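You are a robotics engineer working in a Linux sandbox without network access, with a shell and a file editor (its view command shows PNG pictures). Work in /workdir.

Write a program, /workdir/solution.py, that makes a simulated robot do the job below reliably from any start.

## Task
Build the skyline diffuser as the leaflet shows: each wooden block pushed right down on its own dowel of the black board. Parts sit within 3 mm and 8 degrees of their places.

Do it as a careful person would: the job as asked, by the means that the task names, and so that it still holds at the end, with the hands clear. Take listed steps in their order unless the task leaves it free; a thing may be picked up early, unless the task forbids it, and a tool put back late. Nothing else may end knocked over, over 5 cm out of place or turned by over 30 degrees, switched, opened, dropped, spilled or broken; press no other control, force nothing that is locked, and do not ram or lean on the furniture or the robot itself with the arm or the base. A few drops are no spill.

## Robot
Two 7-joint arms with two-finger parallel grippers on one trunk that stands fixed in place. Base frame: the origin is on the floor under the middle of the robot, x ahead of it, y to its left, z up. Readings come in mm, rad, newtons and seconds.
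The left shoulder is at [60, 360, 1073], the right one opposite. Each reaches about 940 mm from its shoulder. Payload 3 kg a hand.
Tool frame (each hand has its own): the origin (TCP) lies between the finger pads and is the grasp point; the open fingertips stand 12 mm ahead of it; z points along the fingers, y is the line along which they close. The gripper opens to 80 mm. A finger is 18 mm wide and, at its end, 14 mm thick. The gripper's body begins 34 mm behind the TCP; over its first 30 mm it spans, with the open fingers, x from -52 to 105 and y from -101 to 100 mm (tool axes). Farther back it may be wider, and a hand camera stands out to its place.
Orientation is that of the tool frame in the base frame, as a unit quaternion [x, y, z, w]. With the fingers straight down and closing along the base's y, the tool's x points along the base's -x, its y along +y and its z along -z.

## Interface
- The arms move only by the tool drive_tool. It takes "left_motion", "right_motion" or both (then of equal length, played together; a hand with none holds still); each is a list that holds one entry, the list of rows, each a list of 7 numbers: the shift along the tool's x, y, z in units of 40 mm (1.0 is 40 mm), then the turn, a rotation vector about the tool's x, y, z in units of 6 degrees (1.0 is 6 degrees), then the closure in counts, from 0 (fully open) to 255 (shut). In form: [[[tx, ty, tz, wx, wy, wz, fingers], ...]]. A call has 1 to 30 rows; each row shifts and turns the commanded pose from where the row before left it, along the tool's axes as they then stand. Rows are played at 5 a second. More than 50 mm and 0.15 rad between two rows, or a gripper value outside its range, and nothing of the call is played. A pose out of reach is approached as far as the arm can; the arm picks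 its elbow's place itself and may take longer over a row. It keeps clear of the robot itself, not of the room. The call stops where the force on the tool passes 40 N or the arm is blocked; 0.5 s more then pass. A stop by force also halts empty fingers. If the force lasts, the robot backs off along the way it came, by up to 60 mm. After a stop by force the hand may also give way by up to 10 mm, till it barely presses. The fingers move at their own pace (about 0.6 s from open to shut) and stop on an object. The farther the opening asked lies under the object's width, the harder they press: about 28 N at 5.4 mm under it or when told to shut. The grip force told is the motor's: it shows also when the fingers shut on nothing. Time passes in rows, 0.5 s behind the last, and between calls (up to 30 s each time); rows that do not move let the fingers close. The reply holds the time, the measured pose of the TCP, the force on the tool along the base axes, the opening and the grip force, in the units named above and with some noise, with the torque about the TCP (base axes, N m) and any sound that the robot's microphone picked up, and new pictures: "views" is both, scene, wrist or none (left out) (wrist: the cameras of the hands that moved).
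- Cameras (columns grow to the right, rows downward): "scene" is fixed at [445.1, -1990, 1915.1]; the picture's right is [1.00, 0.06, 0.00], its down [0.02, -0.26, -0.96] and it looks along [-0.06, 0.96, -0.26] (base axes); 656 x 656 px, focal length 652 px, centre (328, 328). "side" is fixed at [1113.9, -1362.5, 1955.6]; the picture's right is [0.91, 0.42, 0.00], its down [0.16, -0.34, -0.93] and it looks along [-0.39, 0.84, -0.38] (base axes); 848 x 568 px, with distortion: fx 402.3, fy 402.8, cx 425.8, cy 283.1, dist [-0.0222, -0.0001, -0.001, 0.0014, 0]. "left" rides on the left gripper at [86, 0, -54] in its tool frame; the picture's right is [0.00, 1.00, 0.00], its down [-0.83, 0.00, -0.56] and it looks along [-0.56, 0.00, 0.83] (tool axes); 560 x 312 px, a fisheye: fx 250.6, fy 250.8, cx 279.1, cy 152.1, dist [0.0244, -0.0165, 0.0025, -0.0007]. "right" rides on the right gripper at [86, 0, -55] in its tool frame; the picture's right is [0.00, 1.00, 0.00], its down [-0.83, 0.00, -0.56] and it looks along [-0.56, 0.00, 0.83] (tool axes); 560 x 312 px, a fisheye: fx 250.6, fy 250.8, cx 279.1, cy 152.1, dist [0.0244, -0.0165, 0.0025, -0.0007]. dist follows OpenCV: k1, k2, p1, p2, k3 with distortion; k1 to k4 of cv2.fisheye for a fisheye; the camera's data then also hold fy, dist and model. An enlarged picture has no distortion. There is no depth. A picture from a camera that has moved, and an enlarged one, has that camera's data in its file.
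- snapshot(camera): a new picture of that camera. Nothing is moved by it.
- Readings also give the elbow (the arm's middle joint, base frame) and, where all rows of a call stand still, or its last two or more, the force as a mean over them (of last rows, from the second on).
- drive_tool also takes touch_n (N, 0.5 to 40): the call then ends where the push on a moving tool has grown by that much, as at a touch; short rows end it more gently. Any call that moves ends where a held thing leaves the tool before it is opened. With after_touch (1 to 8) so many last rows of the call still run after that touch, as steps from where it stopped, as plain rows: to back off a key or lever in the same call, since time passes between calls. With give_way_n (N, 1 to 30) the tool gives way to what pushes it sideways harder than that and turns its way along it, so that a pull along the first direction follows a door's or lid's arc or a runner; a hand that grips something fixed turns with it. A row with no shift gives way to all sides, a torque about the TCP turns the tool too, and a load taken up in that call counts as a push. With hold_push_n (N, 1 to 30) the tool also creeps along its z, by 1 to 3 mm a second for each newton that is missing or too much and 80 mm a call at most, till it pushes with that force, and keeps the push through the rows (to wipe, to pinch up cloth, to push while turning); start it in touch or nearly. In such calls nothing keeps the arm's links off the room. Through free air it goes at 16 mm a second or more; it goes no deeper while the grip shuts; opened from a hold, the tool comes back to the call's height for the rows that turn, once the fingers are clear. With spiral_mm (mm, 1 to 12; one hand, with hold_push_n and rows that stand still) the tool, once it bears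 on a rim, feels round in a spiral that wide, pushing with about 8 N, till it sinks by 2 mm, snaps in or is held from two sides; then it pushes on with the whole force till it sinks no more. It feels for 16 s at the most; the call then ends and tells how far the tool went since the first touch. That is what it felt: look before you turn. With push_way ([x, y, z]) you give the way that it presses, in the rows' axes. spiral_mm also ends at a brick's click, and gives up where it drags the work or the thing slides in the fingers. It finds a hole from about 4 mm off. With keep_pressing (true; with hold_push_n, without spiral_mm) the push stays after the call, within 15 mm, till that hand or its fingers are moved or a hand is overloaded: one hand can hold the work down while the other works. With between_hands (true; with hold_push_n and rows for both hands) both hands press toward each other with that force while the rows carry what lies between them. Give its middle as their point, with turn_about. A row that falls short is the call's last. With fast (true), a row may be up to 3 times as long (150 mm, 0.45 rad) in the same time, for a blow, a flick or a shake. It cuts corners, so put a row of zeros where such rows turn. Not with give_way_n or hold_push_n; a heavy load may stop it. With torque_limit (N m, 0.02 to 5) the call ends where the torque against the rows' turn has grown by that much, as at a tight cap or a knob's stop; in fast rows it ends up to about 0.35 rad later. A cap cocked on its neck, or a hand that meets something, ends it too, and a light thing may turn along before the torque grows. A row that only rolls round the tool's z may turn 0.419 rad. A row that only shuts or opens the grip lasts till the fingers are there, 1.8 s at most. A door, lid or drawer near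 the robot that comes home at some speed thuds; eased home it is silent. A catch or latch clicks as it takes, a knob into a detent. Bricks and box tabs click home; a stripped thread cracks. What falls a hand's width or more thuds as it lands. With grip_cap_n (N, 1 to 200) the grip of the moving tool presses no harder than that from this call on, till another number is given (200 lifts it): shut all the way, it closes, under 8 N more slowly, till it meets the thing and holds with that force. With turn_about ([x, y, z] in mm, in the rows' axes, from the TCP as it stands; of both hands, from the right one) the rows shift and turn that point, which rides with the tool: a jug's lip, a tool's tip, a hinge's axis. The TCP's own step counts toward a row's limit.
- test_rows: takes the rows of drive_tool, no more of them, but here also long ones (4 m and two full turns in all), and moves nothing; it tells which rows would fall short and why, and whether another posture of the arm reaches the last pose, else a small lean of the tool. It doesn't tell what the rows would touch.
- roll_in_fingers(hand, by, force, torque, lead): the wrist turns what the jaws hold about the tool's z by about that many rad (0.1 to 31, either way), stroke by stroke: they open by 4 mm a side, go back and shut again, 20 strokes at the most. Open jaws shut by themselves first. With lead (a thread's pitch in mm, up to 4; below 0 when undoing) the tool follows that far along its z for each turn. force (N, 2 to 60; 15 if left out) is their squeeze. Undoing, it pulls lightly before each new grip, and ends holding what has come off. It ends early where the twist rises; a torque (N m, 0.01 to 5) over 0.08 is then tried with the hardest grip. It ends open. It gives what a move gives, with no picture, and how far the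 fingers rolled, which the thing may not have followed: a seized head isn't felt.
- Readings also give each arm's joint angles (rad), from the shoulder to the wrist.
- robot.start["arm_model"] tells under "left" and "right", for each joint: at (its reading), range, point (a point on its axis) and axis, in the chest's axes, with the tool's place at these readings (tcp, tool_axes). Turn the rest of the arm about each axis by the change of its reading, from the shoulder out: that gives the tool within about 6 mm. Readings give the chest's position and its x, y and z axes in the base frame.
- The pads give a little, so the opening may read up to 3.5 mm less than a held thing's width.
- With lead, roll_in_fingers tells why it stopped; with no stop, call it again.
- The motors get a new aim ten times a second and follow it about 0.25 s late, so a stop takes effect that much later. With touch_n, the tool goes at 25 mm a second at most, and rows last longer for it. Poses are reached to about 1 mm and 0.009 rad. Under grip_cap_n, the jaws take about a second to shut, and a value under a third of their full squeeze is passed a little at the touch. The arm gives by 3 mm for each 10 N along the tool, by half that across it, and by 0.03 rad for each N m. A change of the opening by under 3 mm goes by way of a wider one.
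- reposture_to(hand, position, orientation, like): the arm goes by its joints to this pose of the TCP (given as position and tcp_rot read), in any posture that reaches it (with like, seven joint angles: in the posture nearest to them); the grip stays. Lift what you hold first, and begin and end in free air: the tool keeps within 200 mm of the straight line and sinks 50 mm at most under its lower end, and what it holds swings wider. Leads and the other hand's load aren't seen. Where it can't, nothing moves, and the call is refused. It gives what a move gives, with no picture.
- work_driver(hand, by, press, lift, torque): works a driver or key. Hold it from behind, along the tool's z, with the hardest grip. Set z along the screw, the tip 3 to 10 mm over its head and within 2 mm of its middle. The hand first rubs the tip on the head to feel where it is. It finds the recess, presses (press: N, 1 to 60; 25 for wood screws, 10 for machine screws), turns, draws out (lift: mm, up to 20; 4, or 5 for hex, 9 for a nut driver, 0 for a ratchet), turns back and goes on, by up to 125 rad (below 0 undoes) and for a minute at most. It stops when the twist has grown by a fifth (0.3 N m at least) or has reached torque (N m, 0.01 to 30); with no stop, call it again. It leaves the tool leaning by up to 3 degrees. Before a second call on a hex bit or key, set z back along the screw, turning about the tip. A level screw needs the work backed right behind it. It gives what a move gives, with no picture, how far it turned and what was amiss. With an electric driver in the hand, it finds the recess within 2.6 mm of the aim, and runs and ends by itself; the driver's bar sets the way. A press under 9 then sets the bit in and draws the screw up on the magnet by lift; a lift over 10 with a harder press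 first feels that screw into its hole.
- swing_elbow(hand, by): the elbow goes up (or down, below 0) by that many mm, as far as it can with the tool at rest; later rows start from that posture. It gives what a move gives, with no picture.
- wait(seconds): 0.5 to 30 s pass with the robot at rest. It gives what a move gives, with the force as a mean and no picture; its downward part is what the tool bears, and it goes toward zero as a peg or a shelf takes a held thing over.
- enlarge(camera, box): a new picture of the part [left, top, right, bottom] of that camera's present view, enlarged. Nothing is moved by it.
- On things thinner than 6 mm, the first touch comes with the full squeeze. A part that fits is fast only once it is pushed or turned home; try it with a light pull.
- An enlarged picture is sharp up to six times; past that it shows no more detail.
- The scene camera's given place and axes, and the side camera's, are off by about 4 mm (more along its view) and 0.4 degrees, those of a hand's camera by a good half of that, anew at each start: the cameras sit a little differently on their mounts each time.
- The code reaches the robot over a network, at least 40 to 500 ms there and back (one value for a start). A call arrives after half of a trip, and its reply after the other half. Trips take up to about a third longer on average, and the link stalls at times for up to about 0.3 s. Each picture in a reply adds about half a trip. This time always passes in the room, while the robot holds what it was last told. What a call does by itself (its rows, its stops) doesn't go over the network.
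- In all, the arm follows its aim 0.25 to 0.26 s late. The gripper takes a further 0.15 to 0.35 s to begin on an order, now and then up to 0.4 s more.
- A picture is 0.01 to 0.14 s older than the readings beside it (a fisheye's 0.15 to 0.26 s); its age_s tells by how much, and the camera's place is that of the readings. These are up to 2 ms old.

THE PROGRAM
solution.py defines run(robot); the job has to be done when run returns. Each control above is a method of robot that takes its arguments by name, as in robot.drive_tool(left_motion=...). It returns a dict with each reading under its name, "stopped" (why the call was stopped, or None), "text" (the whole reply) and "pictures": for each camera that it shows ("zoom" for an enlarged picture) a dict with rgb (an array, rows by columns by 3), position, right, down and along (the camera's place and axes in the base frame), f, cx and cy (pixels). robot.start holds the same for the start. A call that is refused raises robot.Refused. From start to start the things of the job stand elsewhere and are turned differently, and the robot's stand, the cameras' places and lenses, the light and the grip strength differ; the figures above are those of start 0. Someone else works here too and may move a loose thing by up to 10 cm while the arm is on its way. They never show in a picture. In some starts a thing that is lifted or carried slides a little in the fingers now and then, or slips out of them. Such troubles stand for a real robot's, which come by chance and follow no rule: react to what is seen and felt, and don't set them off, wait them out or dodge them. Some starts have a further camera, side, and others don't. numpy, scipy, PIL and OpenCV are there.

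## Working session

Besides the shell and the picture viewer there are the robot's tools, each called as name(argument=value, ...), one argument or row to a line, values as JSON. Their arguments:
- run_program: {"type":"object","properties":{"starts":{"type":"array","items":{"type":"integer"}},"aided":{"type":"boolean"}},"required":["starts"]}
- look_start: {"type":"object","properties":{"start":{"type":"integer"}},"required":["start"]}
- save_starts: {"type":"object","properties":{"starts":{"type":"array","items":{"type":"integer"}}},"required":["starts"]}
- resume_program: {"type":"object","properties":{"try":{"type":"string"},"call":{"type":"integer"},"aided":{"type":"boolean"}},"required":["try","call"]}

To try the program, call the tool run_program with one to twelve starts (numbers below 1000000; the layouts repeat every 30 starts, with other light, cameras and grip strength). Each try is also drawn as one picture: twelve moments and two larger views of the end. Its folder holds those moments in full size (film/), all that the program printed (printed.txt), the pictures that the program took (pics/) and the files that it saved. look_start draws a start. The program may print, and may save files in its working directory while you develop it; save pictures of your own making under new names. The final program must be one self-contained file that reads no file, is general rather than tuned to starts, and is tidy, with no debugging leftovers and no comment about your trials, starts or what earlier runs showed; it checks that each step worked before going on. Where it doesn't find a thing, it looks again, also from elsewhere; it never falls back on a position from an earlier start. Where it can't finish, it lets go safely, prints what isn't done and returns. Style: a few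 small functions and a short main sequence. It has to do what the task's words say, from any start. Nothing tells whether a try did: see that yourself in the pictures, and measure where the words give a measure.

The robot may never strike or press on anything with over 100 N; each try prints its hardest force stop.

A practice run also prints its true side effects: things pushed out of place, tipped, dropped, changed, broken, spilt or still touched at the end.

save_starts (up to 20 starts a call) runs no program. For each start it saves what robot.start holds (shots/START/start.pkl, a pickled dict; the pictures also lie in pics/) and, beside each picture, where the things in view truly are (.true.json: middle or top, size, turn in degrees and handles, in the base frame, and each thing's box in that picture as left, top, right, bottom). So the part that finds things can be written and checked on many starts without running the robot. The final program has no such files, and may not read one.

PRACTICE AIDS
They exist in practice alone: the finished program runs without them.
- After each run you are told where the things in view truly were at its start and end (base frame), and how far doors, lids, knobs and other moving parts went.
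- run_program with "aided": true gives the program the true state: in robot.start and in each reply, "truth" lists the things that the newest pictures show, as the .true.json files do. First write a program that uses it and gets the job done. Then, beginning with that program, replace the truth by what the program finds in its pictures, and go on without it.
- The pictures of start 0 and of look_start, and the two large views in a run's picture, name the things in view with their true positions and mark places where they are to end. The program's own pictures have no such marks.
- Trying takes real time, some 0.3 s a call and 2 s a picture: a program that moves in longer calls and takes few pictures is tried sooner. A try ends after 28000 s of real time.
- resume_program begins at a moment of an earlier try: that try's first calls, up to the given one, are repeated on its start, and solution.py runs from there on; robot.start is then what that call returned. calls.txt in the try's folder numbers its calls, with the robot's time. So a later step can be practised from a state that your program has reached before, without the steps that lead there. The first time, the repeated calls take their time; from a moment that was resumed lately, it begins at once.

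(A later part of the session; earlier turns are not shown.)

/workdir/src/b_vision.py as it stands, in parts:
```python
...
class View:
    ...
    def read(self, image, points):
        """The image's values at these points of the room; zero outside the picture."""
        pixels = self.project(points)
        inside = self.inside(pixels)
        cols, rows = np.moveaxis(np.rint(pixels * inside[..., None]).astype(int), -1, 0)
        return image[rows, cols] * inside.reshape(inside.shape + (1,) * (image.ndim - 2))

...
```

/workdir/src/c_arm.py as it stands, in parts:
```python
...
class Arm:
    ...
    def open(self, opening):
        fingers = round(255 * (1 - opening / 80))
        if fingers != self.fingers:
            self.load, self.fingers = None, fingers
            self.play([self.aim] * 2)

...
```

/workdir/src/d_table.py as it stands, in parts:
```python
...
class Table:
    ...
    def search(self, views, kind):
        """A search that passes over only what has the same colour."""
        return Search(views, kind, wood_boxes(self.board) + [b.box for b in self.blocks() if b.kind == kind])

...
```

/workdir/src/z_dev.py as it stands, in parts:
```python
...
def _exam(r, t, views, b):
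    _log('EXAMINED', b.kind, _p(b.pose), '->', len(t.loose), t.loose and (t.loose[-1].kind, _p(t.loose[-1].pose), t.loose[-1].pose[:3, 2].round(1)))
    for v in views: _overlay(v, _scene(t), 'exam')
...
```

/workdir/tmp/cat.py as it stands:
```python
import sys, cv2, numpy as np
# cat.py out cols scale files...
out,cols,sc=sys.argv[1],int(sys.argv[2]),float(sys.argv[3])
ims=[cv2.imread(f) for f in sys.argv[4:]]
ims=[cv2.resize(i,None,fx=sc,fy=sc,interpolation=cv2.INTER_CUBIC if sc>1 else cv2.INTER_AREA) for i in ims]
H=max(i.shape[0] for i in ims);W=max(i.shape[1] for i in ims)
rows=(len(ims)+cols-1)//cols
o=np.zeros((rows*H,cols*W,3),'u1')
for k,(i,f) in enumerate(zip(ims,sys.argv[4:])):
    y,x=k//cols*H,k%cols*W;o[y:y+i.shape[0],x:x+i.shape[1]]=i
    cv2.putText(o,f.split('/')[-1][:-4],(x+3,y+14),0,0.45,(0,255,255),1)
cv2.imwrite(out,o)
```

View /workdir/tmp/a.png

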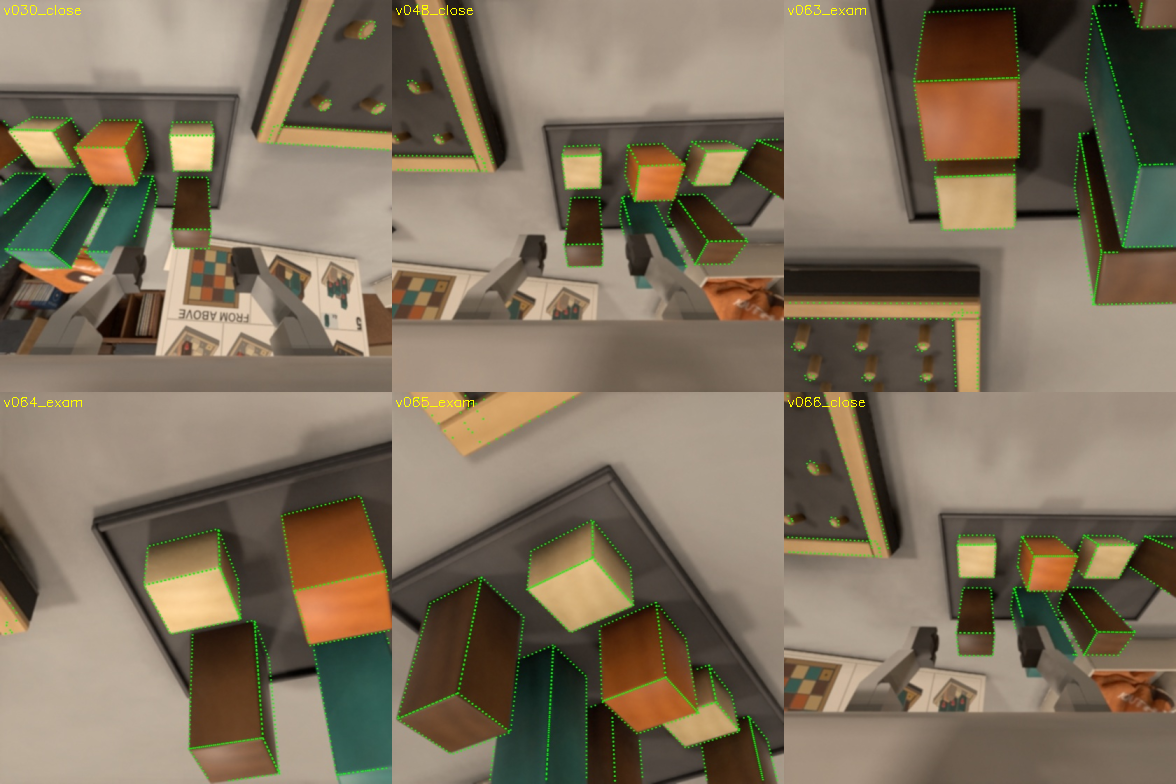

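run_program(
  starts=[15,3,25,5,21,23,19],
  aided=true,
)

```text
start 15: the program ran to its end; ended at 1142 s after 624 calls; force stops 0; side effects: none; picture: runs/013_start15/film.png
truly, at the start (base frame, mm): dowel board middle [781.0, 119.0, 760.0], turned -85.0 degrees; cream block middle [773.0, 287.0, 760.0], turned -90.0 degrees; cream block middle [773.0, -67.0, 760.0], turned -90.0 degrees; cream block middle [773.0, 431.0, 760.0], turned -90.0 degrees; cream block middle [773.0, -211.0, 760.0], turned -90.0 degrees; orange block middle [773.0, -139.0, 772.0], turned -90.0 degrees; orange block middle [773.0, 359.0, 772.0], turned -90.0 degrees; orange block middle [773.0, -283.0, 772.0], turned -90.0 degrees; brown block middle [773.0, 503.0, 785.0], turned -90.0 degrees; brown block middle [847.0, 287.0, 785.0], turned -90.0 degrees; brown block middle [847.0, -67.0, 785.0], turned -90.0 degrees; brown block middle [846.0, 453.0, 785.0], turned -158.0 degrees; teal block middle [847.0, -211.0, 797.0], turned -90.0 degrees; teal block middle [847.0, -139.0, 797.0], turned -90.0 degrees; teal block middle [847.0, 359.0, 797.0], turned -90.0 degrees; teal block middle [847.0, -283.0, 797.0], turned -90.0 degrees
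truly, at the end (base frame, mm): dowel board middle [664.0, 120.0, 760.0], turned -85.0 degrees; cream block middle [642.0, 138.0, 780.0], turned -85.0 degrees; cream block middle [732.0, 64.0, 780.0], turned -87.0 degrees; cream block middle [679.0, 184.0, 780.0], turned -84.0 degrees; cream block middle [604.0, 94.0, 780.0], turned -84.0 degrees; orange block middle [649.0, 56.0, 792.0], turned -84.0 degrees; orange block middle [683.0, 142.0, 792.0], turned -84.0 degrees; orange block middle [728.0, 105.0, 792.0], turned 4.0 degrees; brown block middle [724.0, 146.0, 805.0], turned -85.0 degrees; brown block middle [687.0, 101.0, 805.0], turned 5.0 degrees; brown block middle [608.0, 52.0, 805.0], turned -84.0 degrees; brown block middle [638.0, 180.0, 805.0], turned -85.0 degrees; teal block middle [645.0, 97.0, 817.0], turned -85.0 degrees; teal block middle [600.0, 135.0, 817.0], turned -85.0 degrees; teal block middle [720.0, 188.0, 817.0], turned -174.0 degrees; teal block middle [690.0, 60.0, 817.0], turned 4.0 degrees
Looking again, since a block slipped out of the fingers.
Looking again, since a orange block would not go on its dowel.
Looking again, since a orange block is not where it was.
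Looking again, since a block slipped out of the fingers.
Looking again, since a block slipped out of the fingers.
All blocks are down on their dowels.
END (15, 1.0, 2297)

start 3: the program ran to its end; ended at 1493 s after 629 calls; force stops 0; side effects: none; picture: runs/013_start3/film.png
truly, at the start (base frame, mm): dowel board middle [814.0, 9.0, 760.0], turned -83.0 degrees; cream block middle [773.0, 190.0, 760.0], turned -91.0 degrees; cream block middle [773.0, -167.0, 760.0], turned -90.0 degrees; cream block middle [776.0, 334.0, 760.0], turned -91.0 degrees; cream block middle [773.0, -311.0, 760.0], turned -90.0 degrees; orange block middle [773.0, -239.0, 772.0], turned -90.0 degrees; orange block middle [774.0, 262.0, 772.0], turned -91.0 degrees; orange block middle [773.0, -383.0, 772.0], turned -90.0 degrees; brown block middle [777.0, 406.0, 785.0], turned -91.0 degrees; brown block middle [847.0, 188.0, 785.0], turned -91.0 degrees; brown block middle [847.0, -167.0, 785.0], turned -90.0 degrees; brown block middle [850.0, 332.0, 785.0], turned -91.0 degrees; teal block middle [847.0, -311.0, 797.0], turned -90.0 degrees; teal block middle [847.0, -239.0, 797.0], turned -90.0 degrees; teal block middle [848.0, 260.0, 797.0], turned -91.0 degrees; teal block middle [847.0, -383.0, 797.0], turned -90.0 degrees
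truly, at the end (base frame, mm): dowel board middle [665.0, 9.0, 760.0], turned -83.0 degrees; cream block middle [642.0, 27.0, 780.0], turned -83.0 degrees; cream block middle [606.0, -20.0, 780.0], turned -84.0 degrees; cream block middle [678.0, 73.0, 780.0], turned -83.0 degrees; cream block middle [735.0, -45.0, 780.0], turned -83.0 degrees; orange block middle [730.0, -4.0, 792.0], turned 7.0 degrees; orange block middle [683.0, 32.0, 792.0], turned -83.0 degrees; orange block middle [652.0, -55.0, 792.0], turned -83.0 degrees; brown block middle [637.0, 68.0, 805.0], turned -83.0 degrees; brown block middle [688.0, -9.0, 805.0], turned -82.0 degrees; brown block middle [611.0, -60.0, 805.0], turned -83.0 degrees; brown block middle [724.0, 37.0, 805.0], turned 7.0 degrees; teal block middle [647.0, -14.0, 817.0], turned -83.0 degrees; teal block middle [601.0, 22.0, 817.0], turned -84.0 degrees; teal block middle [719.0, 78.0, 817.0], turned -173.0 degrees; teal block middle [693.0, -50.0, 817.0], turned 7.0 degrees
Looking again, since a block slipped out of the fingers.
Looking again, since a block slipped out of the fingers.
Looking again, since a block slipped out of the fingers.
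Looking again, since a block slipped out of the fingers.
Looking again, since a block slipped out of the fingers.
Looking again, since the left arm did not arrive: out of reach.
Looking again, since the left arm did not arrive: out of reach.
All blocks are down on their dowels.
END (15, 0.9, 2560)

start 25: the program ran to its end; ended at 764 s after 410 calls; force stops 0; side effects: none; picture: runs/013_start25/film.png
truly, at the start (base frame, mm): dowel board middle [810.0, 114.0, 760.0], turned -87.0 degrees; cream block middle [773.0, 287.0, 760.0], turned -90.0 degrees; cream block middle [773.0, -67.0, 760.0], turned -90.0 degrees; cream block middle [773.0, 431.0, 760.0], turned -90.0 degrees; cream block middle [773.0, -211.0, 760.0], turned -90.0 degrees; orange block middle [773.0, -139.0, 772.0], turned -90.0 degrees; orange block middle [773.0, 359.0, 772.0], turned -90.0 degrees; orange block middle [773.0, -283.0, 772.0], turned -90.0 degrees; brown block middle [642.0, 512.0, 780.0], turned -25.0 degrees; brown block middle [847.0, 287.0, 785.0], turned -90.0 degrees; brown block middle [847.0, -67.0, 785.0], turned -90.0 degrees; brown block middle [847.0, 431.0, 785.0], turned -90.0 degrees; teal block middle [847.0, -211.0, 797.0], turned -90.0 degrees; teal block middle [847.0, -139.0, 797.0], turned -90.0 degrees; teal block middle [847.0, 359.0, 797.0], turned -90.0 degrees; teal block middle [847.0, -283.0, 797.0], turned -90.0 degrees
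truly, at the end (base frame, mm): dowel board middle [664.0, 114.0, 760.0], turned -87.0 degrees; cream block middle [642.0, 134.0, 780.0], turned -85.0 degrees; cream block middle [729.0, 56.0, 780.0], turned -87.0 degrees; cream block middle [681.0, 178.0, 780.0], turned -87.0 degrees; cream block middle [603.0, 91.0, 780.0], turned -88.0 degrees; orange block middle [727.0, 97.0, 792.0], turned 3.0 degrees; orange block middle [683.0, 136.0, 792.0], turned -88.0 degrees; orange block middle [646.0, 51.0, 792.0], turned -89.0 degrees; brown block middle [640.0, 175.0, 805.0], turned 3.0 degrees; brown block middle [605.0, 49.0, 805.0], turned 2.0 degrees; brown block middle [685.0, 95.0, 805.0], turned 3.0 degrees; brown block middle [725.0, 138.0, 805.0], turned -88.0 degrees; teal block middle [644.0, 93.0, 817.0], turned -89.0 degrees; teal block middle [600.0, 132.0, 817.0], turned -87.0 degrees; teal block middle [723.0, 180.0, 817.0], turned -177.0 degrees; teal block middle [688.0, 53.0, 817.0], turned 4.0 degrees
All blocks are down on their dowels.
END (15, 1.0, 1501)

start 5: the program ran to its end; ended at 746 s after 348 calls; force stops 0; side effects: none; picture: runs/013_start5/film.png
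truly, at the start (base frame, mm): dowel board middle [805.0, 29.0, 760.0], turned -90.0 degrees; cream block middle [773.0, 187.0, 760.0], turned -90.0 degrees; cream block middle [773.0, -167.0, 760.0], turned -90.0 degrees; cream block middle [773.0, 331.0, 760.0], turned -90.0 degrees; cream block middle [773.0, -311.0, 760.0], turned -90.0 degrees; orange block middle [773.0, -239.0, 772.0], turned -90.0 degrees; orange block middle [773.0, 259.0, 772.0], turned -90.0 degrees; orange block middle [773.0, -383.0, 772.0], turned -90.0 degrees; brown block middle [637.0, 413.0, 780.0], turned 8.0 degrees; brown block middle [847.0, 187.0, 785.0], turned -90.0 degrees; brown block middle [847.0, -167.0, 785.0], turned -90.0 degrees; brown block middle [847.0, 331.0, 785.0], turned -90.0 degrees; teal block middle [847.0, -311.0, 797.0], turned -90.0 degrees; teal block middle [847.0, -239.0, 797.0], turned -90.0 degrees; teal block middle [847.0, 259.0, 797.0], turned -90.0 degrees; teal block middle [847.0, -383.0, 797.0], turned -90.0 degrees
truly, at the end (base frame, mm): dowel board middle [665.0, 32.0, 760.0], turned -90.0 degrees; cream block middle [644.0, 53.0, 780.0], turned -90.0 degrees; cream block middle [603.0, 11.0, 780.0], turned -90.0 degrees; cream block middle [686.0, 94.0, 780.0], turned -89.0 degrees; cream block middle [728.0, -30.0, 780.0], turned -90.0 degrees; orange block middle [728.0, 11.0, 792.0], turned 0.0 degrees; orange block middle [686.0, 53.0, 792.0], turned -91.0 degrees; orange block middle [644.0, -30.0, 792.0], turned -90.0 degrees; brown block middle [644.0, 94.0, 805.0], turned 0.0 degrees; brown block middle [686.0, 12.0, 805.0], turned -90.0 degrees; brown block middle [603.0, -31.0, 805.0], turned -90.0 degrees; brown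 block middle [727.0, 53.0, 805.0], turned 180.0 degrees; teal block middle [686.0, -30.0, 817.0], turned -90.0 degrees; teal block middle [603.0, 52.0, 817.0], turned -89.0 degrees; teal block middle [727.0, 95.0, 817.0], turned -179.0 degrees; teal block middle [644.0, 11.0, 817.0], turned -89.0 degrees
All blocks are down on their dowels.
END (15, 0.9, 1493)

start 21: the program ran to its end; ended at 723 s after 374 calls; force stops 0; side effects: none; picture: runs/013_start21/film.png
truly, at the start (base frame, mm): dowel board middle [789.0, 53.0, 760.0], turned -174.0 degrees; cream block middle [773.0, 237.0, 760.0], turned -90.0 degrees; cream block middle [773.0, -117.0, 760.0], turned -90.0 degrees; cream block middle [676.0, 341.0, 755.0], turned 170.0 degrees; cream block middle [773.0, -261.0, 760.0], turned -90.0 degrees; orange block middle [773.0, -189.0, 772.0], turned -90.0 degrees; orange block middle [773.0, 309.0, 772.0], turned -90.0 degrees; orange block middle [773.0, -333.0, 772.0], turned -90.0 degrees; brown block middle [647.0, 458.0, 780.0], turned -59.0 degrees; brown block middle [847.0, 237.0, 785.0], turned -90.0 degrees; brown block middle [847.0, -117.0, 785.0], turned -90.0 degrees; brown block middle [840.0, 432.0, 785.0], turned -178.0 degrees; teal block middle [847.0, -261.0, 797.0], turned -90.0 degrees; teal block middle [847.0, -189.0, 797.0], turned -90.0 degrees; teal block middle [847.0, 309.0, 797.0], turned -90.0 degrees; teal block middle [847.0, -333.0, 797.0], turned -90.0 degrees
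truly, at the end (base frame, mm): dowel board middle [665.0, 55.0, 760.0], turned -174.0 degrees; cream block middle [683.0, 77.0, 780.0], turned -84.0 degrees; cream block middle [728.0, 40.0, 780.0], turned -85.0 degrees; cream block middle [638.0, 115.0, 780.0], turned -174.0 degrees; cream block middle [609.0, -13.0, 780.0], turned -84.0 degrees; orange block middle [687.0, 36.0, 792.0], turned -84.0 degrees; orange block middle [600.0, 69.0, 792.0], turned -84.0 degrees; orange block middle [650.0, -9.0, 792.0], turned -84.0 degrees; brown block middle [597.0, 111.0, 805.0], turned -174.0 degrees; brown block middle [646.0, 32.0, 805.0], turned -85.0 degrees; brown block middle [691.0, -5.0, 805.0], turned -84.0 degrees; brown block middle [724.0, 81.0, 805.0], turned 95.0 degrees; teal block middle [604.0, 28.0, 817.0], turned -84.0 degrees; teal block middle [642.0, 73.0, 817.0], turned 6.0 degrees; teal block middle [679.0, 119.0, 817.0], turned -85.0 degrees; teal block middle [732.0, -1.0, 817.0], turned -84.0 degrees
All blocks are down on their dowels.
END (15, 1.6, 1435)

start 23: the program ran to its end; ended at 823 s after 361 calls; force stops 0; side effects: none; picture: runs/013_start23/film.png
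truly, at the start (base frame, mm): dowel board middle [772.0, -50.0, 760.0], turned -92.0 degrees; cream block middle [773.0, 137.0, 760.0], turned -90.0 degrees; cream block middle [773.0, -217.0, 760.0], turned -90.0 degrees; cream block middle [773.0, 281.0, 760.0], turned -90.0 degrees; cream block middle [773.0, -361.0, 760.0], turned -90.0 degrees; orange block middle [773.0, -289.0, 772.0], turned -90.0 degrees; orange block middle [773.0, 209.0, 772.0], turned -90.0 degrees; orange block middle [773.0, -433.0, 772.0], turned -90.0 degrees; brown block middle [773.0, 353.0, 785.0], turned -90.0 degrees; brown block middle [847.0, 137.0, 785.0], turned -90.0 degrees; brown block middle [847.0, -217.0, 785.0], turned -90.0 degrees; brown block middle [847.0, 281.0, 785.0], turned -90.0 degrees; teal block middle [847.0, -361.0, 797.0], turned -90.0 degrees; teal block middle [847.0, -289.0, 797.0], turned -90.0 degrees; teal block middle [847.0, 209.0, 797.0], turned -90.0 degrees; teal block middle [847.0, -433.0, 797.0], turned -90.0 degrees
truly, at the end (base frame, mm): dowel board middle [665.0, -51.0, 760.0], turned -92.0 degrees; cream block middle [645.0, -29.0, 780.0], turned -92.0 degrees; cream block middle [601.0, -69.0, 780.0], turned -92.0 degrees; cream block middle [688.0, 10.0, 780.0], turned -91.0 degrees; cream block middle [724.0, -116.0, 780.0], turned -93.0 degrees; orange block middle [726.0, -74.0, 792.0], turned -3.0 degrees; orange block middle [686.0, -31.0, 792.0], turned -93.0 degrees; orange block middle [641.0, -112.0, 792.0], turned -92.0 degrees; brown block middle [647.0, 12.0, 805.0], turned -92.0 degrees; brown block middle [728.0, -33.0, 805.0], turned -93.0 degrees; brown block middle [684.0, -73.0, 805.0], turned -92.0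 degrees; brown block middle [600.0, -111.0, 805.0], turned 178.0 degrees; teal block middle [643.0, -71.0, 817.0], turned -92.0 degrees; teal block middle [603.0, -27.0, 817.0], turned -92.0 degrees; teal block middle [730.0, 9.0, 817.0], turned 178.0 degrees; teal block middle [683.0, -114.0, 817.0], turned -2.0 degrees
All blocks are down on their dowels.
END (15, 1.3, 1579)

start 19: the program ran to its end; ended at 1331 s after 687 calls; force stops 0; side effects: none; picture: runs/013_start19/film.png
truly, at the start (base frame, mm): dowel board middle [813.0, 105.0, 760.0], turned 9.0 degrees; cream block middle [773.0, 287.0, 760.0], turned -90.0 degrees; cream block middle [773.0, -67.0, 760.0], turned -90.0 degrees; cream block middle [773.0, 431.0, 760.0], turned -90.0 degrees; cream block middle [773.0, -211.0, 760.0], turned -90.0 degrees; orange block middle [773.0, -139.0, 772.0], turned -90.0 degrees; orange block middle [773.0, 359.0, 772.0], turned -90.0 degrees; orange block middle [773.0, -283.0, 772.0], turned -90.0 degrees; brown block middle [773.0, 503.0, 785.0], turned -90.0 degrees; brown block middle [847.0, 287.0, 785.0], turned -90.0 degrees; brown block middle [847.0, -67.0, 785.0], turned -90.0 degrees; brown block middle [847.0, 431.0, 785.0], turned -90.0 degrees; teal block middle [847.0, -211.0, 797.0], turned -90.0 degrees; teal block middle [847.0, -139.0, 797.0], turned -90.0 degrees; teal block middle [847.0, 359.0, 797.0], turned -90.0 degrees; teal block middle [847.0, -283.0, 797.0], turned -90.0 degrees
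truly, at the end (base frame, mm): dowel board middle [668.0, 104.0, 760.0], turned 8.0 degrees; cream block middle [604.0, 116.0, 780.0], turned -82.0 degrees; cream block middle [650.0, 81.0, 780.0], turned -82.0 degrees; cream block middle [721.0, 175.0, 780.0], turned -82.0 degrees; cream block middle [697.0, 46.0, 780.0], turned -82.0 degrees; orange block middle [733.0, 92.0, 792.0], turned 8.0 degrees; orange block middle [680.0, 169.0, 792.0], turned -82.0 degrees; orange block middle [645.0, 122.0, 792.0], turned -82.0 degrees; brown block middle [639.0, 163.0, 805.0], turned -82.0 degrees; brown block middle [609.0, 75.0, 805.0], turned 8.0 degrees; brown block middle [738.0, 51.0, 805.0], turned 8.0 degrees; brown block middle [686.0, 128.0, 805.0], turned -172.0 degrees; teal block middle [691.0, 86.0, 817.0], turned 6.0 degrees; teal block middle [598.0, 157.0, 817.0], turned -83.0 degrees; teal block middle [727.0, 134.0, 817.0], turned -81.0 degrees; teal block middle [656.0, 40.0, 817.0], turned -85.0 degrees
Looking again, since the hand met something beside the block.
Looking again, since a cream block would not go on its dowel.
Looking again, since a cream block would not go on its dowel.
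Looking again, since a cream block would not go on its dowel.
All blocks are down on their dowels.
END (15, 1.0, 2677)
```

```bash
cd /workdir && cat > tmp/dig.py <<'E'
import sys,re
# digest of mishaps: dig.py RUN [context lines]
run=sys.argv[1]; n=int(sys.argv[2]) if len(sys.argv)>2 else 3
L=open(f'/workdir/runs/{run}/log.txt').read().split('\n')
def items(l): return set(re.findall(r'\w+ \[-?\d+, -?\d+, -?\d+\] y-?\d+ t\d+',l))
def pos(s): return [int(x) for x in re.findall(r'-?\d+',s)]
prev=items(L[0]); trip=''
for i,l in enumerate(L):
    if l.startswith('TRIP'): trip=l
    if l.startswith('MISHAP'):
        print('---',i,trip[:170])
        for x in L[i-n:i+1]: print(re.sub(r'; the commanded.*','',x)[:170])
        if 'TRUE' in L[i+1]:
            cur=items(L[i+1]); new=[c for c in cur if not any(c.split()[0]==p.split()[0] and max(abs(a-b) for a,b in zip(pos(c),pos(p)))<3 for p in prev)]
            print('  ',re.search(r'TRUE.*worst [\d.]+',L[i+1])[0],'NEW',new); prev=cur
    if l.startswith(('EXAMINED','  hole?','cpu','Traceback')): print(i,l[:200])
print('trips',sum(l.startswith('TRIP') for l in L))
E
for s in 15 3; do echo == $s; python3 tmp/dig.py 013_start$s 3; done
```

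```text
== 15
--- 224 TRIP left orange [773.  358.5 773.4] y-0.2 t0.5 -> (1, 1) cost 11 pick [772.8 358.4 795.9] y179.7 t10.5 put [682.2 142.6 815. ] y-174.9 t10.0 cpu 63
  close True [772.9 358.7 773. ] y-0.1 t0.5 share 1.00 own 0.50 plain 0.00
   c185 345.7 l [772.9, 359.9, 795.7] F[0.2, 0.2, -0.9] w39.8 g25.5   
   c186 347.6 l [755.7, 325.9, 863.0] F[0.6, -1.7, 0.5] w0.0 g19.9  STOP stopped in row 7 (left hand): the held thing left the tool
MISHAP a block slipped out of the fingers
   TRUE board [664.0, 120.0] 5.0 seated 4 worst 1.0 NEW ['brown [680, 538, 780] y-60 t0']
254 EXAMINED orange [773.1 358.1 771.7] y0.2 t0.6 -> 11 ('orange', '[771.7 358.  772.4] y91.2 t0.2', array([-0., -0.,  1.]))
--- 325 TRIP right orange [ 773.9 -281.4  774.1] y1.2 t0.3 -> (2, 3) cost 6 pick [ 774.  -281.5  793.6] y-178.8 t9.7 put [647.3  55.6 812. ] y-174.8 t10.0 cpu 82
   c267 488.9 r [643.2, 55.5, 832.3] F[0.1, -0.7, -0.1] w39.8 g25.2   
   c268 490.3 r [643.7, 55.1, 828.3] F[0.0, 0.4, -0.7] w39.8 g24.4 {'touch_n': 8} STOP stopped in row 4 (right hand): touch
   c269 491.3 r [643.5, 55.3, 832.3] F[0.1, -0.4, -0.3] w39.8 g24.9   
MISHAP a orange block would not go on its dowel
   TRUE board [664.0, 120.0] 5.0 seated 5 worst 1.0 NEW ['orange [645, 56, 813] y-85 t1']
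--- 364 TRIP right orange [ 773.3 -282.2  774. ] y0.5 t0.3 -> (2, 3) cost 6 pick [ 773.4 -282.2  793.5] y-179.5 t9.7 put [648.4  56.4 812. ] y-174.9 t10.0 cpu 91
   c300 542.7 r [772.5, -282.2, 882.2] F[0.4, -0.1, -0.4] w49.7 g0.0   
   c301 547.1 r [772.1, -282.4, 793.2] F[-0.5, -0.1, 0.5] w49.7 g0.1 {'touch_n': 6}  
   c302 look #69 r
MISHAP a orange block is not where it was
   TRUE board [664.0, 120.0] 5.0 seated 5 worst 1.0 NEW ['orange [782, -208, 772] y-91 t0']
409 EXAMINED orange [ 783.  -208.   772.5] y89.6 t0.3 -> 10 ('orange', '[ 782.4 -208.1  772.5] y-90.0 t0.7', array([0., 0., 1.]))
--- 497 TRIP left brown [846.3 452.4 786. ] y22.7 t0.7 -> (2, 0) cost 17 pick [846.3 452.1 818. ] y112.5 t19.5 put [636.9 179.3 837. ] y-174.9 t20.0 cpu 121
  close True [845.3 451.7 786.3] y20.6 t0.7 share 0.82 own 1.00 plain 0.00
   c411 744.5 l [846.3, 450.7, 816.9] F[-0.1, -0.6, -0.7] w39.6 g24.8   
   c412 746.6 l [844.1, 447.7, 938.9] F[0.1, -3.1, 2.0] w0.2 g19.5  STOP stopped in row 8 (left hand): the held thing left the tool
MISHAP a block slipped out of the fingers
   TRUE board [664.0, 120.0] 5.0 seated 8 worst 1.0 NEW ['brown [849, 457, 785] y-162 t0']
527 EXAMINED brown [848.8 456.9 786.2] y18.8 t0.7 -> 7 ('brown', '[847.9 457.  785.4] y17.8 t0.8', array([-0.,  0.,  1.]))
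--- 590 TRIP right brown [851.1 -64.5 784.3] y91.0 t0.4 -> (3, 3) cost 82 pick [841.3 -64.8 818.4] y-179.2 t54.6 put [597.   51.1 839. ] y-174.8 t55.0 cpu 145
  close True [846.8 -66.3 785.4] y90.1 t0.4 share 0.86 own 1.00 plain 0.00
   c487 889.3 r [836.0, -65.9, 819.1] F[0.1, 0.1, -0.3] w39.8 g25.0   
   c488 891.4 r [804.8, -36.2, 935.7] F[-1.1, 1.1, 0.2] w0.1 g19.1  STOP stopped in row 8 (right hand): the held thing left the tool
MISHAP a block slipped out of the fingers
   TRUE board [664.0, 120.0] 5.0 seated 10 worst 1.0 NEW ['brown [835, -81, 785] y-107 t0']
620 EXAMINED brown [834.8 -80.8 784.4] y72.2 t0.6 -> 5 ('brown', '[835.7 -81.  785.4] y71.6 t0.2', array([-0., -0.,  1.]))
758 cpu 178 peak MB 296
trips 22
== 3
--- 104 TRIP left cream [772.4 190.7 760.3] y-1.0 t1.2 -> (2, 1) cost 31 pick [772.3 190.5 773.3] y179.0 t1.2 put [642.5  27.4 793. ] y-173.0 t0.0 cpu 56
  close True [772.6 189.5 760.4] y-0.4 t1.2 share 0.99 own 0.94 plain 0.06
   c87 239.3 l [770.4, 188.9, 773.8] F[1.4, 0.1, 0.6] w39.6 g24.0   
   c88 242.1 l [713.8, 109.2, 840.0] F[-1.6, -1.0, 0.1] w0.0 g18.8  STOP stopped in row 9 (left hand): the held thing left the tool
MISHAP a block slipped out of the fingers
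   TRUE board [665.0, 9.0] 7.0 seated 1 worst 0.3 NEW []
134 EXAMINED cream [773.4 189.3 760.1] y89.3 t1.0 -> 14 ('cream', '[773.  188.6 760.1] y-0.8 t0.2', array([0., 0., 1.]))
--- 147 TRIP right cream [ 772.8 -310.6  760.4] y-0.3 t1.3 -> (0, 3) cost 31 pick [ 772.5 -310.6  773.4] y179.7 t1.3 put [734.4 -44.3 793. ] y-172.9 t0.0 cpu 70
  close True [ 774.9 -310.8  760. ] y-1.6 t1.3 share 0.98 own 0.94 plain 0.00
   c123 324.3 r [773.7, -311.5, 773.3] F[0.4, -0.4, -0.4] w39.7 g24.2   
   c124 328.0 r [677.8, -82.5, 846.2] F[-1.2, 1.4, 0.3] w0.0 g17.6  STOP stopped in row 14 (right hand): the held thing left the tool
MISHAP a block slipped out of the fingers
   TRUE board [665.0, 9.0] 7.0 seated 1 worst 0.3 NEW ['cream [717, -163, 761] y-90 t21']
192   hole? 51 cream [ 717.2 -162.3  761.3] y0.4 t20.9 -1 False
193   hole? 52 cream [ 717.2 -162.3  761.3] y0.4 t20.9 -1 False
194   hole? 53 cream [ 717.2 -162.3  761.3] y0.4 t20.9 -1 False
195 EXAMINED cream [ 713.8 -162.4  757.5] y-2.3 t1.8 -> 14 ('cream', '[ 717.2 -162.3  761.3] y0.4 t20.9', array([-0.4,  0. ,  0.9]))
201   hole? 54 cream [ 717.6 -162.   761.6] y0.3 t21.4 1 False
--- 225 TRIP right cream [ 650.2 -230.   755. ] y-0.0 t0.0 -> (0, 3) cost 11 pick [ 650.2 -230.   768. ] y180.0 t0.0 put [734.5 -44.3 793. ] y-172.9 t0.0 cpu 102
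  close True [ 649.2 -230.1  755.4] y1.3 t0.0 share 0.99 own 1.00 plain 0.00
   c187 481.9 r [648.4, -229.8, 767.0] F[-0.1, 0.1, 0.2] w39.7 g23.9   
   c188 484.5 r [645.0, -151.6, 837.0] F[-0.7, 1.8, 0.4] w0.0 g18.8  STOP stopped in row 8 (right hand): the held thing left the tool
MISHAP a block slipped out of the fingers
   TRUE board [665.0, 9.0] 7.0 seated 1 worst 0.3 NEW ['cream [648, -230, 755] y-89 t0']
270 EXAMINED cream [ 648.4 -229.3  755.3] y1.4 t0.3 -> 14 ('cream', '[ 648.6 -229.7  754.9] y1.6 t0.4', array([ 0., -0.,  1.]))
--- 282 TRIP right cream [ 648.6 -229.7  754.9] y1.6 t0.4 -> (0, 3) cost 16 pick [ 648.7 -229.7  767.9] y-178.4 t9.7 put [734.6 -44.3 793. ] y-172.9 t10.0 cpu 130
  close True [ 649.4 -230.   755.5] y0.8 t0.4 share 1.00 own 1.00 plain 0.00
   c239 609.7 r [648.9, -228.8, 768.7] F[-0.1, 0.6, 0.0] w39.6 g23.9   
   c240 612.0 r [647.0, -189.8, 842.0] F[-0.2, 0.7, 0.3] w0.0 g18.9  STOP stopped in row 7 (right hand): the held thing left the tool
MISHAP a block slipped out of the fingers
   TRUE board [665.0, 9.0] 7.0 seated 1 worst 0.3 NEW ['cream [643, -231, 755] y-92 t0']
327 EXAMINED cream [ 643.1 -229.5  755.5] y88.9 t0.1 -> 14 ('cream', '[ 643.5 -230.   754.9] y88.9 t0.3', array([ 0., -0.,  1.]))
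--- 526 TRIP left brown [849.  331.8 785.8] y89.4 t0.2 -> (0, 1) cost 25 pick [848.8 331.8 820.8] y-90.6 t0.2 put [723.3  37.3 840. ] y-172.9 t0.0 cpu 188
  close True [849.5 332.  785.4] y88.9 t0.2 share 1.00 own 1.00 plain 0.00
   c442 1074.2 l [848.9, 332.6, 821.5] F[0.6, -0.1, 2.3] w39.7 g24.3   
   c443 1077.4 l [799.0, 254.6, 943.5] F[0.1, -1.4, 0.0] w0.0 g16.9  STOP stopped in row 11 (left hand): the held thing left the tool
MISHAP a block slipped out of the fingers
   TRUE board [665.0, 9.0] 7.0 seated 8 worst 0.8 NEW []
--- 534 TRIP left brown [849.  331.8 785.8] y89.4 t0.2 -> (0, 1) cost 25 pick [848.8 331.8 820.8] y-90.6 t0.2 put [723.3  37.3 840. ] y-172.9 t0.0 cpu 188
   c448 1084.2 l [800.1, 255.5, 959.5] F[-0.2, 0.3, -0.6] w80.0 g0.0   
   c449 1087.3 l [740.1, 102.1, 1061.6] F[0.2, -0.1, -0.2] w80.0 g0.1   ['left hand out of reach, approached as far as the arm can: row 11 (row 11: joint 1 at its end (1 
   c450 1088.5 l [739.1, 100.8, 1063.0] F[-0.5, 0.4, 0.9] w80.0 g0.0   ['left hand out of reach, approached as far as the arm can: row 1 (row 1: joint 1 at its end (1 is 
MISHAP the left arm did not arrive: out of reach
   TRUE board [665.0, 9.0] 7.0 seated 8 worst 0.8 NEW []
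--- 540 TRIP left brown [849.  331.8 785.8] y89.4 t0.2 -> (0, 1) cost 25 pick [848.8 331.8 820.8] y-90.6 t0.2 put [723.3  37.3 840. ] y-172.9 t0.0 cpu 188
   c453 1091.5 r [500.1, -381.8, 1041.5] F[0.5, 0.1, 0.9] w44.6 g0.2   
   c454 1092.6 l [738.1, 99.6, 1064.5] F[0.7, -0.1, -0.6] w80.0 g0.1   ['left hand out of reach, approached as far as the arm can: row 1 (row 1: joint 1 at its end (1 is 
   c455 1093.8 l [737.8, 97.4, 1065.5] F[-0.3, -0.4, 0.2] w80.0 g0.1   ['left hand out of reach, approached as far as the arm can: row 1 (row 1: joint 1 at its end (1 is 
MISHAP the left arm did not arrive: out of reach
   TRUE board [665.0, 9.0] 7.0 seated 8 worst 0.8 NEW []
585 EXAMINED brown [848.9 332.2 785.5] y89.4 t0.2 -> 7 ('brown', '[848.7 332.  785.6] y-0.5 t0.2', array([-0., -0.,  1.]))
751 cpu 226 peak MB 301
trips 22
```

```bash
cd /workdir && sed -n 278,326p runs/013_start15/log.txt | sed 's/; the commanded.*//' | cut -c1-150; python3 tmp/dig.py 013_start19 3; grep -n -m2 "joint 1" runs/013_start3/log.txt
```

```text
  seated? (1, 1) True
   c231 433.7 l [500.8, 380.9, 1039.7] F[-0.2, 0.2, 0.2] w44.5 g0.1   
TRIP right orange [ 773.9 -281.4  774.1] y1.2 t0.3 -> (2, 3) cost 6 pick [ 774.  -281.5  793.6] y-178.8 t9.7 put [647.3  55.6 812. ] y-174.8 t10.0 cpu
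   c233 435.1 r [498.5, -379.9, 1039.5] F[0.3, 0.2, 1.1] w49.7 g0.0   
   c234 439.4 r [772.8, -282.8, 879.3] F[-0.6, 0.1, 0.0] w49.7 g0.0   
   c235 look #56 r
  close True [ 772.4 -282.3  774. ] y0.7 t0.3 share 1.00 own 0.94 plain 0.00
   c236 440.6 r [771.7, -282.7, 879.5] F[0.5, 0.6, 0.4] w49.7 g0.0   
   c237 444.8 r [771.4, -283.4, 792.3] F[-0.3, 0.7, 0.0] w49.7 g0.2 {'touch_n': 6}  
   c238 look #57 r
  close True [ 773.5 -282.2  774. ] y0.5 t0.3 share 0.99 own 0.67 plain 0.00
   c239 446.9 r [771.5, -283.3, 792.3] F[0.3, -1.1, -0.1] w39.8 g25.0   
   c240 451.7 r [639.2, 117.1, 881.1] F[-0.2, -0.9, -0.4] w39.8 g25.0   
   c241 look #58 r
  held [ 1.  1. 19.] change [-0.   1.   0.7] [ 0.4 -0.9  0.5] share 0.99
  board [661.6 120.2 740. ] y5.4 t0.0 share 0.71 moved [-0.7  0.7]
   c242 453.7 r [646.6, 54.7, 882.9] F[0.2, -0.2, 0.0] w39.8 g24.9   
   c243 456.0 r [645.3, 55.0, 845.4] F[0.1, 0.2, -0.4] w39.8 g24.9 {'touch_n': 6}  
   c244 458.0 r [645.5, 55.4, 828.5] F[0.0, 0.6, -0.6] w39.8 g25.3 {'touch_n': 8} STOP stopped in row 7 (right hand): touch
   c245 458.9 r [644.8, 54.2, 831.9] F[0.1, -1.0, -0.3] w39.8 g25.1   
   c246 460.3 r [644.7, 54.4, 828.5] F[-0.4, -0.5, -0.3] w39.8 g25.1 {'touch_n': 8} STOP stopped in row 4 (right hand): touch
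   c247 461.3 r [644.6, 54.6, 832.3] F[-0.9, -0.5, -0.8] w39.8 g25.2   
   c248 462.6 r [645.2, 54.8, 828.5] F[0.7, -0.2, -0.4] w39.8 g25.2 {'touch_n': 8} STOP stopped in row 4 (right hand): touch
   c249 463.6 r [644.1, 54.8, 831.8] F[0.0, 0.8, -0.8] w39.8 g25.1   
   c250 465.6 r [636.0, 118.2, 881.9] F[0.0, -0.6, -0.3] w39.8 g25.2   
   c251 look #59 r
  held [ 1.1  1.  19. ] change [ 0.  -0.  -0.1] [0.1 0.1 0. ] share 0.97
  board [660.6 120.5 740. ] y5.4 t0.0 share 0.73 moved [-1.1  0.4]
   c252 467.5 r [643.5, 55.2, 882.3] F[0.2, -0.5, -0.9] w39.8 g24.8   
   c253 469.8 r [643.4, 56.4, 846.4] F[0.3, -0.3, -0.1] w39.8 g25.1 {'touch_n': 6}  
   c254 471.8 r [644.0, 56.4, 828.4] F[0.2, -0.6, -1.2] w39.8 g25.0 {'touch_n': 8} STOP stopped in row 8 (right hand): touch
   c255 472.8 r [643.8, 54.5, 832.1] F[0.2, 1.0, -0.3] w39.8 g24.5   
   c256 474.1 r [644.1, 54.9, 828.3] F[-0.5, -0.4, -1.2] w39.8 g25.0 {'touch_n': 8} STOP stopped in row 4 (right hand): touch
   c257 475.1 r [644.1, 54.8, 832.2] F[0.3, -1.1, -0.6] w39.8 g24.8   
   c258 476.5 r [643.9, 54.8, 828.3] F[0.0, -0.5, 0.4] w39.8 g25.0 {'touch_n': 8} STOP stopped in row 4 (right hand): touch
   c259 477.4 r [643.5, 55.5, 831.3] F[0.1, 0.5, 0.0] w39.8 g24.4   
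   c260 479.4 r [634.4, 118.6, 882.0] F[0.5, 0.9, 0.3] w39.8 g24.6   
   c261 look #60 r
  held [ 1.   0.9 19. ] change [-0.1 -0.   0.1] [ 0.3  0.1 -0.2] share 0.99
  board [660.5 120.5 740. ] y5.4 t0.0 share 0.75 moved [-0.1 -0.1]
   c262 481.4 r [643.8, 55.4, 883.0] F[-0.3, 0.4, 0.0] w39.8 g25.4   
   c263 483.6 r [643.9, 55.6, 846.4] F[0.6, -0.2, 0.1] w39.8 g25.2 {'touch_n': 6}  
   c264 485.7 r [643.9, 55.5, 828.2] F[0.2, 0.3, 0.4] w39.8 g24.9 {'touch_n': 8} STOP stopped in row 7 (right hand): touch
   c265 486.6 r [643.7, 55.5, 832.1] F[0.3, 0.5, -0.6] w39.8 g25.5   
   c266 488.0 r [643.9, 55.7, 828.3] F[0.4, -0.7, -0.5] w39.8 g24.6 {'touch_n': 8} STOP stopped in row 4 (right hand): touch
   c267 488.9 r [643.2, 55.5, 832.3] F[0.1, -0.7, -0.1] w39.8 g25.2   
   c268 490.3 r [643.7, 55.1, 828.3] F[0.0, 0.4, -0.7] w39.8 g24.4 {'touch_n': 8} STOP stopped in row 4 (right hand): touch
   c269 491.3 r [643.5, 55.3, 832.3] F[0.1, -0.4, -0.3] w39.8 g24.9   
MISHAP a orange block would not go on its dowel
--- 80 TRIP left cream [772.7 286.  760.8] y90.0 t0.4 -> (1, 0) cost 30 pick [772.7 285.9 773.8] y-180.0 t0.4 put [605.2 114.7 793. ] y-171.4 t0.0 cpu 48
  close True [773.7 286.2 760.9] y90.6 t0.4 share 0.99 own 0.94 plain 0.06
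   c69 165.8 l [774.2, 286.9, 879.4] F[-0.4, 0.9, 0.0] w49.5 g0.0   
   c70 171.1 l [777.3, 287.4, 777.7] F[-0.8, 0.9, 0.3] w49.5 g0.1 {'touch_n': 6} STOP stopped in row 19 (left hand): touch
MISHAP the hand met something beside the block
   TRUE board [669.0, 105.0] 98.0 seated 0 worst 0.0 NEW []
108 EXAMINED cream [771.2 281.3 765.2] y9.7 t89.8 -> 15 ('cream', '[773.9 286.3 760.2] y90.4 t0.1', array([-0., -0.,  1.]))
--- 243 TRIP right cream [ 774.2 -212.1  759.8] y0.1 t0.6 -> (3, 2) cost 38 pick [ 774.1 -212.   772.8] y-179.8 t10.4 put [698.4  46.  793. ] y-171.5 t10.0 cpu 88
   c202 425.7 r [698.7, 45.4, 802.3] F[-0.6, 1.9, -0.7] w40.0 g22.4   
   c203 427.2 r [698.4, 46.1, 794.6] F[-2.6, 0.3, -0.9] w40.0 g21.7 {'touch_n': 8} STOP stopped in row 4 (right hand): touch
   c204 428.3 r [698.3, 45.6, 798.2] F[-2.8, 1.3, -1.1] w40.0 g22.1   
MISHAP a cream block would not go on its dowel
   TRUE board [668.0, 105.0] 98.0 seated 2 worst 1.0 NEW ['orange [649, -125, 767] y-60 t0', 'brown [770, 611, 780] y-61 t0', 'cream [698, 46, 786] y-81 t3']
--- 320 TRIP right cream [ 774.5 -210.9  761.5] y-0.5 t0.6 -> (3, 2) cost 34 pick [ 774.4 -210.8  774.5] y179.5 t10.4 put [699.2  44.3 793. ] y-171.6 t10.0 cpu 97
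   c266 532.4 r [696.6, 45.3, 797.0] F[0.1, 1.8, 0.0] w39.7 g22.5   
   c267 533.9 r [696.7, 45.1, 792.8] F[-1.3, 0.3, 0.9] w39.7 g22.3 {'touch_n': 8} STOP stopped in row 4 (right hand): touch
   c268 535.0 r [697.0, 45.2, 796.2] F[-1.8, 3.3, -0.8] w39.7 g22.3   
MISHAP a cream block would not go on its dowel
   TRUE board [668.0, 104.0] 98.0 seated 2 worst 0.8 NEW []
--- 413 TRIP right cream [ 773.9 -212.   761.5] y0.1 t0.6 -> (3, 2) cost 36 pick [ 773.8 -211.9  774.5] y-179.8 t10.4 put [698.5  44.9 793. ] y-171.6 t10.0 cpu 110
   c346 672.7 r [697.2, 44.4, 798.7] F[1.8, 3.6, -6.0] w39.5 g22.4   
   c347 674.1 r [697.2, 44.5, 798.7] F[0.1, 1.0, -0.8] w39.5 g21.4 {'touch_n': 8} STOP stopped in row 4 (right hand): touch
   c348 675.2 r [697.4, 44.5, 798.9] F[-3.7, 1.0, -6.8] w39.5 g22.1   
MISHAP a cream block would not go on its dowel
   TRUE board [668.0, 104.0] 98.0 seated 2 worst 0.6 NEW ['cream [698, 45, 785] y-82 t5']
826 cpu 185 peak MB 291
trips 24
329:   c282 test right hand would fall short: row 12 (row 12: joint 1 at its end (1 is at the shoulder); short by 3.0 mm and 0.0 rad; another posture of the arm reaches the last pose)
330:   c283 test right hand would fall short: row 12 (row 12: joint 1 at its end (1 is at the shoulder); short by 3.0 mm and 0.0 rad; another posture of the arm reaches the last pose)
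```

```bash
cd /workdir && sed -n 66,72p runs/013_start19/calls.txt | cut -c1-400; sed -n 186,243p runs/013_start19/log.txt | sed 's/; the commanded.*//; s/STOP stopped in//' | cut -c1-130; grep -n "CALIB\|^SURVEY board" runs/013_start15/log.txt | cut -c1-70;  python3 tmp/cat.py tmp/a.png 3 1 runs/013_start15/v058_held.jpg runs/013_start15/v060_held.jpg $(ls runs/013_start19/v*held.jpg | sed -n 3p)
```

```text
66 160.0 s drive_tool
67 164.3 s drive_tool
68 164.5 s enlarge
69 165.8 s drive_tool
70 171.1 s drive_tool
71 171.3 s snapshot
72 173.8 s drive_tool
   c157 351.8 r [772.6, -139.8, 879.7] F[-0.7, -0.5, 0.2] w49.7 g0.0   
   c158 356.3 r [772.2, -137.5, 792.0] F[0.1, 0.1, -0.2] w49.7 g0.0 {'touch_n': 6}  
   c159 look #42 r
  close True [ 773.2 -139.4  772.9] y90.1 t0.8 share 1.00 own 0.72 plain 0.00
   c160 358.5 r [772.2, -137.5, 792.1] F[0.1, -0.5, 0.1] w39.7 g22.3   
   c161 361.0 r [647.6, -127.3, 828.4] F[-0.8, 0.0, -0.6] w39.7 g21.9   
   c162 look #43 r
  held [ 1.6 -0.1 19.1] change [-0.4 -0.1  0.1] [ 0.1 -1.5 -1.1] share 0.99
   c163 362.7 r [647.4, -124.5, 806.6] F[-0.1, -0.5, -0.6] w39.7 g22.0   
   c164 364.0 r [648.8, -124.5, 800.2] F[0.0, 0.8, -0.2] w39.7 g22.2 {'touch_n': 6}  
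   c165 365.9 r [648.7, -125.3, 787.7] F[0.6, 0.7, 0.1] w39.7 g21.7 {'touch_n': 4}  row 6 (right hand): touch
   c166 367.4 r [648.7, -125.3, 787.6] F[-0.8, -0.1, -0.1] w49.9 g0.2   
   c167 369.0 r [649.7, -127.5, 877.2] F[0.6, -0.3, 0.1] w49.9 g0.1   
TRIP right cream [ 774.2 -212.1  759.8] y0.1 t0.6 -> (3, 2) cost 38 pick [ 774.1 -212.   772.8] y-179.8 t10.4 put [698.4  46.  793
   c169 374.2 r [774.0, -211.1, 881.1] F[0.7, 0.4, -1.3] w49.9 g0.0   
   c170 look #44 r
  close True [ 773.5 -212.2  759.9] y0.1 t0.6 share 0.90 own 1.00 plain 0.00
   c171 375.8 r [773.9, -211.1, 881.1] F[0.9, 0.4, 0.8] w49.9 g0.1   
   c172 381.0 r [772.4, -212.3, 772.5] F[-0.8, 0.8, -0.2] w49.9 g0.0 {'touch_n': 6}  
   c173 look #45 r
  close True [ 773.  -211.7  761.5] y-0.5 t0.6 share 0.83 own 1.00 plain 0.00
   c174 383.2 r [772.4, -212.3, 772.7] F[-0.1, -1.3, 0.4] w40.0 g22.1   
   c175 387.2 r [643.7, 101.2, 838.8] F[-0.1, 0.8, -0.3] w40.0 g21.0   
   c176 look #46 r
  held [ 2.2 -0.  10. ] change [ 0.8 -0.  -1.2] [ 0.8 -1.3 -0.7] share 0.95
  board [668.6 104.5 740. ] y98.5 t0.0 share 0.95 moved [-0.1  0.1]
   c177 389.6 r [699.1, 46.4, 837.2] F[0.3, 0.7, 0.4] w40.0 g22.2   
   c178 390.9 r [697.8, 46.5, 825.5] F[0.4, -0.5, 0.1] w40.0 g21.6 {'touch_n': 6}  
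   c179 393.1 r [698.8, 45.9, 806.0] F[-0.4, 1.0, -0.2] w40.0 g22.2 {'touch_n': 8}  row 8 (right hand): touch
   c180 394.2 r [698.8, 45.9, 809.6] F[-0.6, 0.7, 0.0] w40.0 g22.1   
   c181 395.6 r [698.8, 45.8, 805.6] F[-1.6, -0.6, -0.7] w40.0 g22.3 {'touch_n': 8}  row 4 (right hand): touch
   c182 396.6 r [699.1, 46.0, 809.2] F[0.3, 0.1, 0.4] w40.0 g22.5   
   c183 398.0 r [698.8, 45.6, 805.6] F[-0.9, 0.3, 0.6] w40.0 g22.0 {'touch_n': 8}  row 3 (right hand): touch
   c184 399.0 r [698.7, 46.8, 809.1] F[0.5, 0.5, -0.9] w40.0 g21.7   
   c185 400.9 r [641.7, 102.0, 836.7] F[0.6, 0.4, -0.3] w40.0 g22.3   
   c186 look #47 r
  held [2.3 0.1 9.5] change [ 0.1  0.2 -0.5] [ 0.2  0.6 -0.6] share 0.96
  board [667.7 104.3 740. ] y98.5 t0.0 share 0.97 moved [-0.8 -0.2]
   c187 403.2 r [698.8, 48.5, 839.4] F[0.5, -0.3, -0.5] w40.0 g22.4   
   c188 404.7 r [698.8, 44.8, 824.8] F[0.1, -0.3, -0.1] w40.0 g21.4 {'touch_n': 6}  
   c189 406.8 r [698.7, 45.4, 806.0] F[-2.2, 0.7, 2.1] w40.0 g22.2 {'touch_n': 8}  row 7 (right hand): touch
   c190 408.0 r [700.3, 45.0, 810.0] F[0.0, -0.5, -0.1] w40.0 g22.2   
   c191 410.2 r [698.4, 45.6, 793.5] F[-0.6, 0.6, 1.6] w40.0 g21.8 {'touch_n': 8}  row 8 (right hand): touch
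   c192 411.2 r [698.2, 45.6, 798.4] F[0.6, -0.1, -0.7] w40.0 g22.4   
   c193 412.4 r [698.1, 45.5, 793.5] F[0.5, -0.5, 0.1] w40.0 g22.0 {'touch_n': 8}  row 3 (right hand): touch
   c194 413.5 r [698.2, 45.7, 796.9] F[-0.6, -0.3, -0.3] w40.0 g22.0   
   c195 415.6 r [643.0, 102.3, 838.3] F[0.0, 0.7, -0.5] w40.0 g21.6   
   c196 look #48 r
  held [ 1.7  0.  10.3] change [-0.6 -0.1  0.9] [-0.8 -2.2  0.6] share 1.00
  board [668.1 104.4 740. ] y98.5 t0.0 share 0.95 moved [0.4 0. ]
   c197 418.0 r [699.9, 46.0, 837.4] F[0.8, -0.3, -1.5] w40.0 g22.1   
   c198 419.4 r [698.3, 46.0, 824.7] F[0.0, -0.2, -0.1] w40.0 g22.0 {'touch_n': 6}  
   c199 422.3 r [698.5, 46.1, 793.6] F[-0.7, 0.2, -1.2] w40.0 g22.1 {'touch_n': 8}  row 11 (right hand): touch
   c200 423.3 r [698.5, 45.9, 795.3] F[-1.0, -0.5, -7.2] w40.0 g22.6   
   c201 424.6 r [698.6, 46.1, 798.9] F[-5.7, -2.0, -2.1] w40.0 g22.3 {'touch_n': 8}  row 3 (right hand): touch
   c202 425.7 r [698.7, 45.4, 802.3] F[-0.6, 1.9, -0.7] w40.0 g22.4   
   c203 427.2 r [698.4, 46.1, 794.6] F[-2.6, 0.3, -0.9] w40.0 g21.7 {'touch_n': 8}  row 4 (right hand): touch
   c204 428.3 r [698.3, 45.6, 798.2] F[-2.8, 1.3, -1.1] w40.0 g22.1   
19:SURVEY board [782.9 118.4 740. ] y5.1 t0.0 15 + 0 teal [ 849.2 -282
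41:CALIB left [-1.2  1.  -3.9] [0.36, 0.14, 0.1]
52:CALIB right [ 1.3 -0.2 -2.3] [0.12, -0.04, -0.1]
69:SURVEY board [663.8 120.1 740. ] y5.1 t0.0 15 + 0 teal [ 846.3 -282
247:SURVEY board [663.  120.1 740. ] y5.1 t0.0 11 + 4 teal [ 848.2 -28
356:SURVEY board [663.5 120.3 740. ] y5.1 t0.0 10 + 5 teal [ 847.7 -28
403:SURVEY board [663.4 120.4 740. ] y5.3 t0.0 10 + 5 teal [ 847.7 -28
520:SURVEY board [663.5 120.8 740. ] y5.1 t0.0 7 + 8 teal [ 848.1 -283
614:SURVEY board [663.7 120.  740. ] y5.0 t0.0 5 + 10 teal [ 848.1 -28
```

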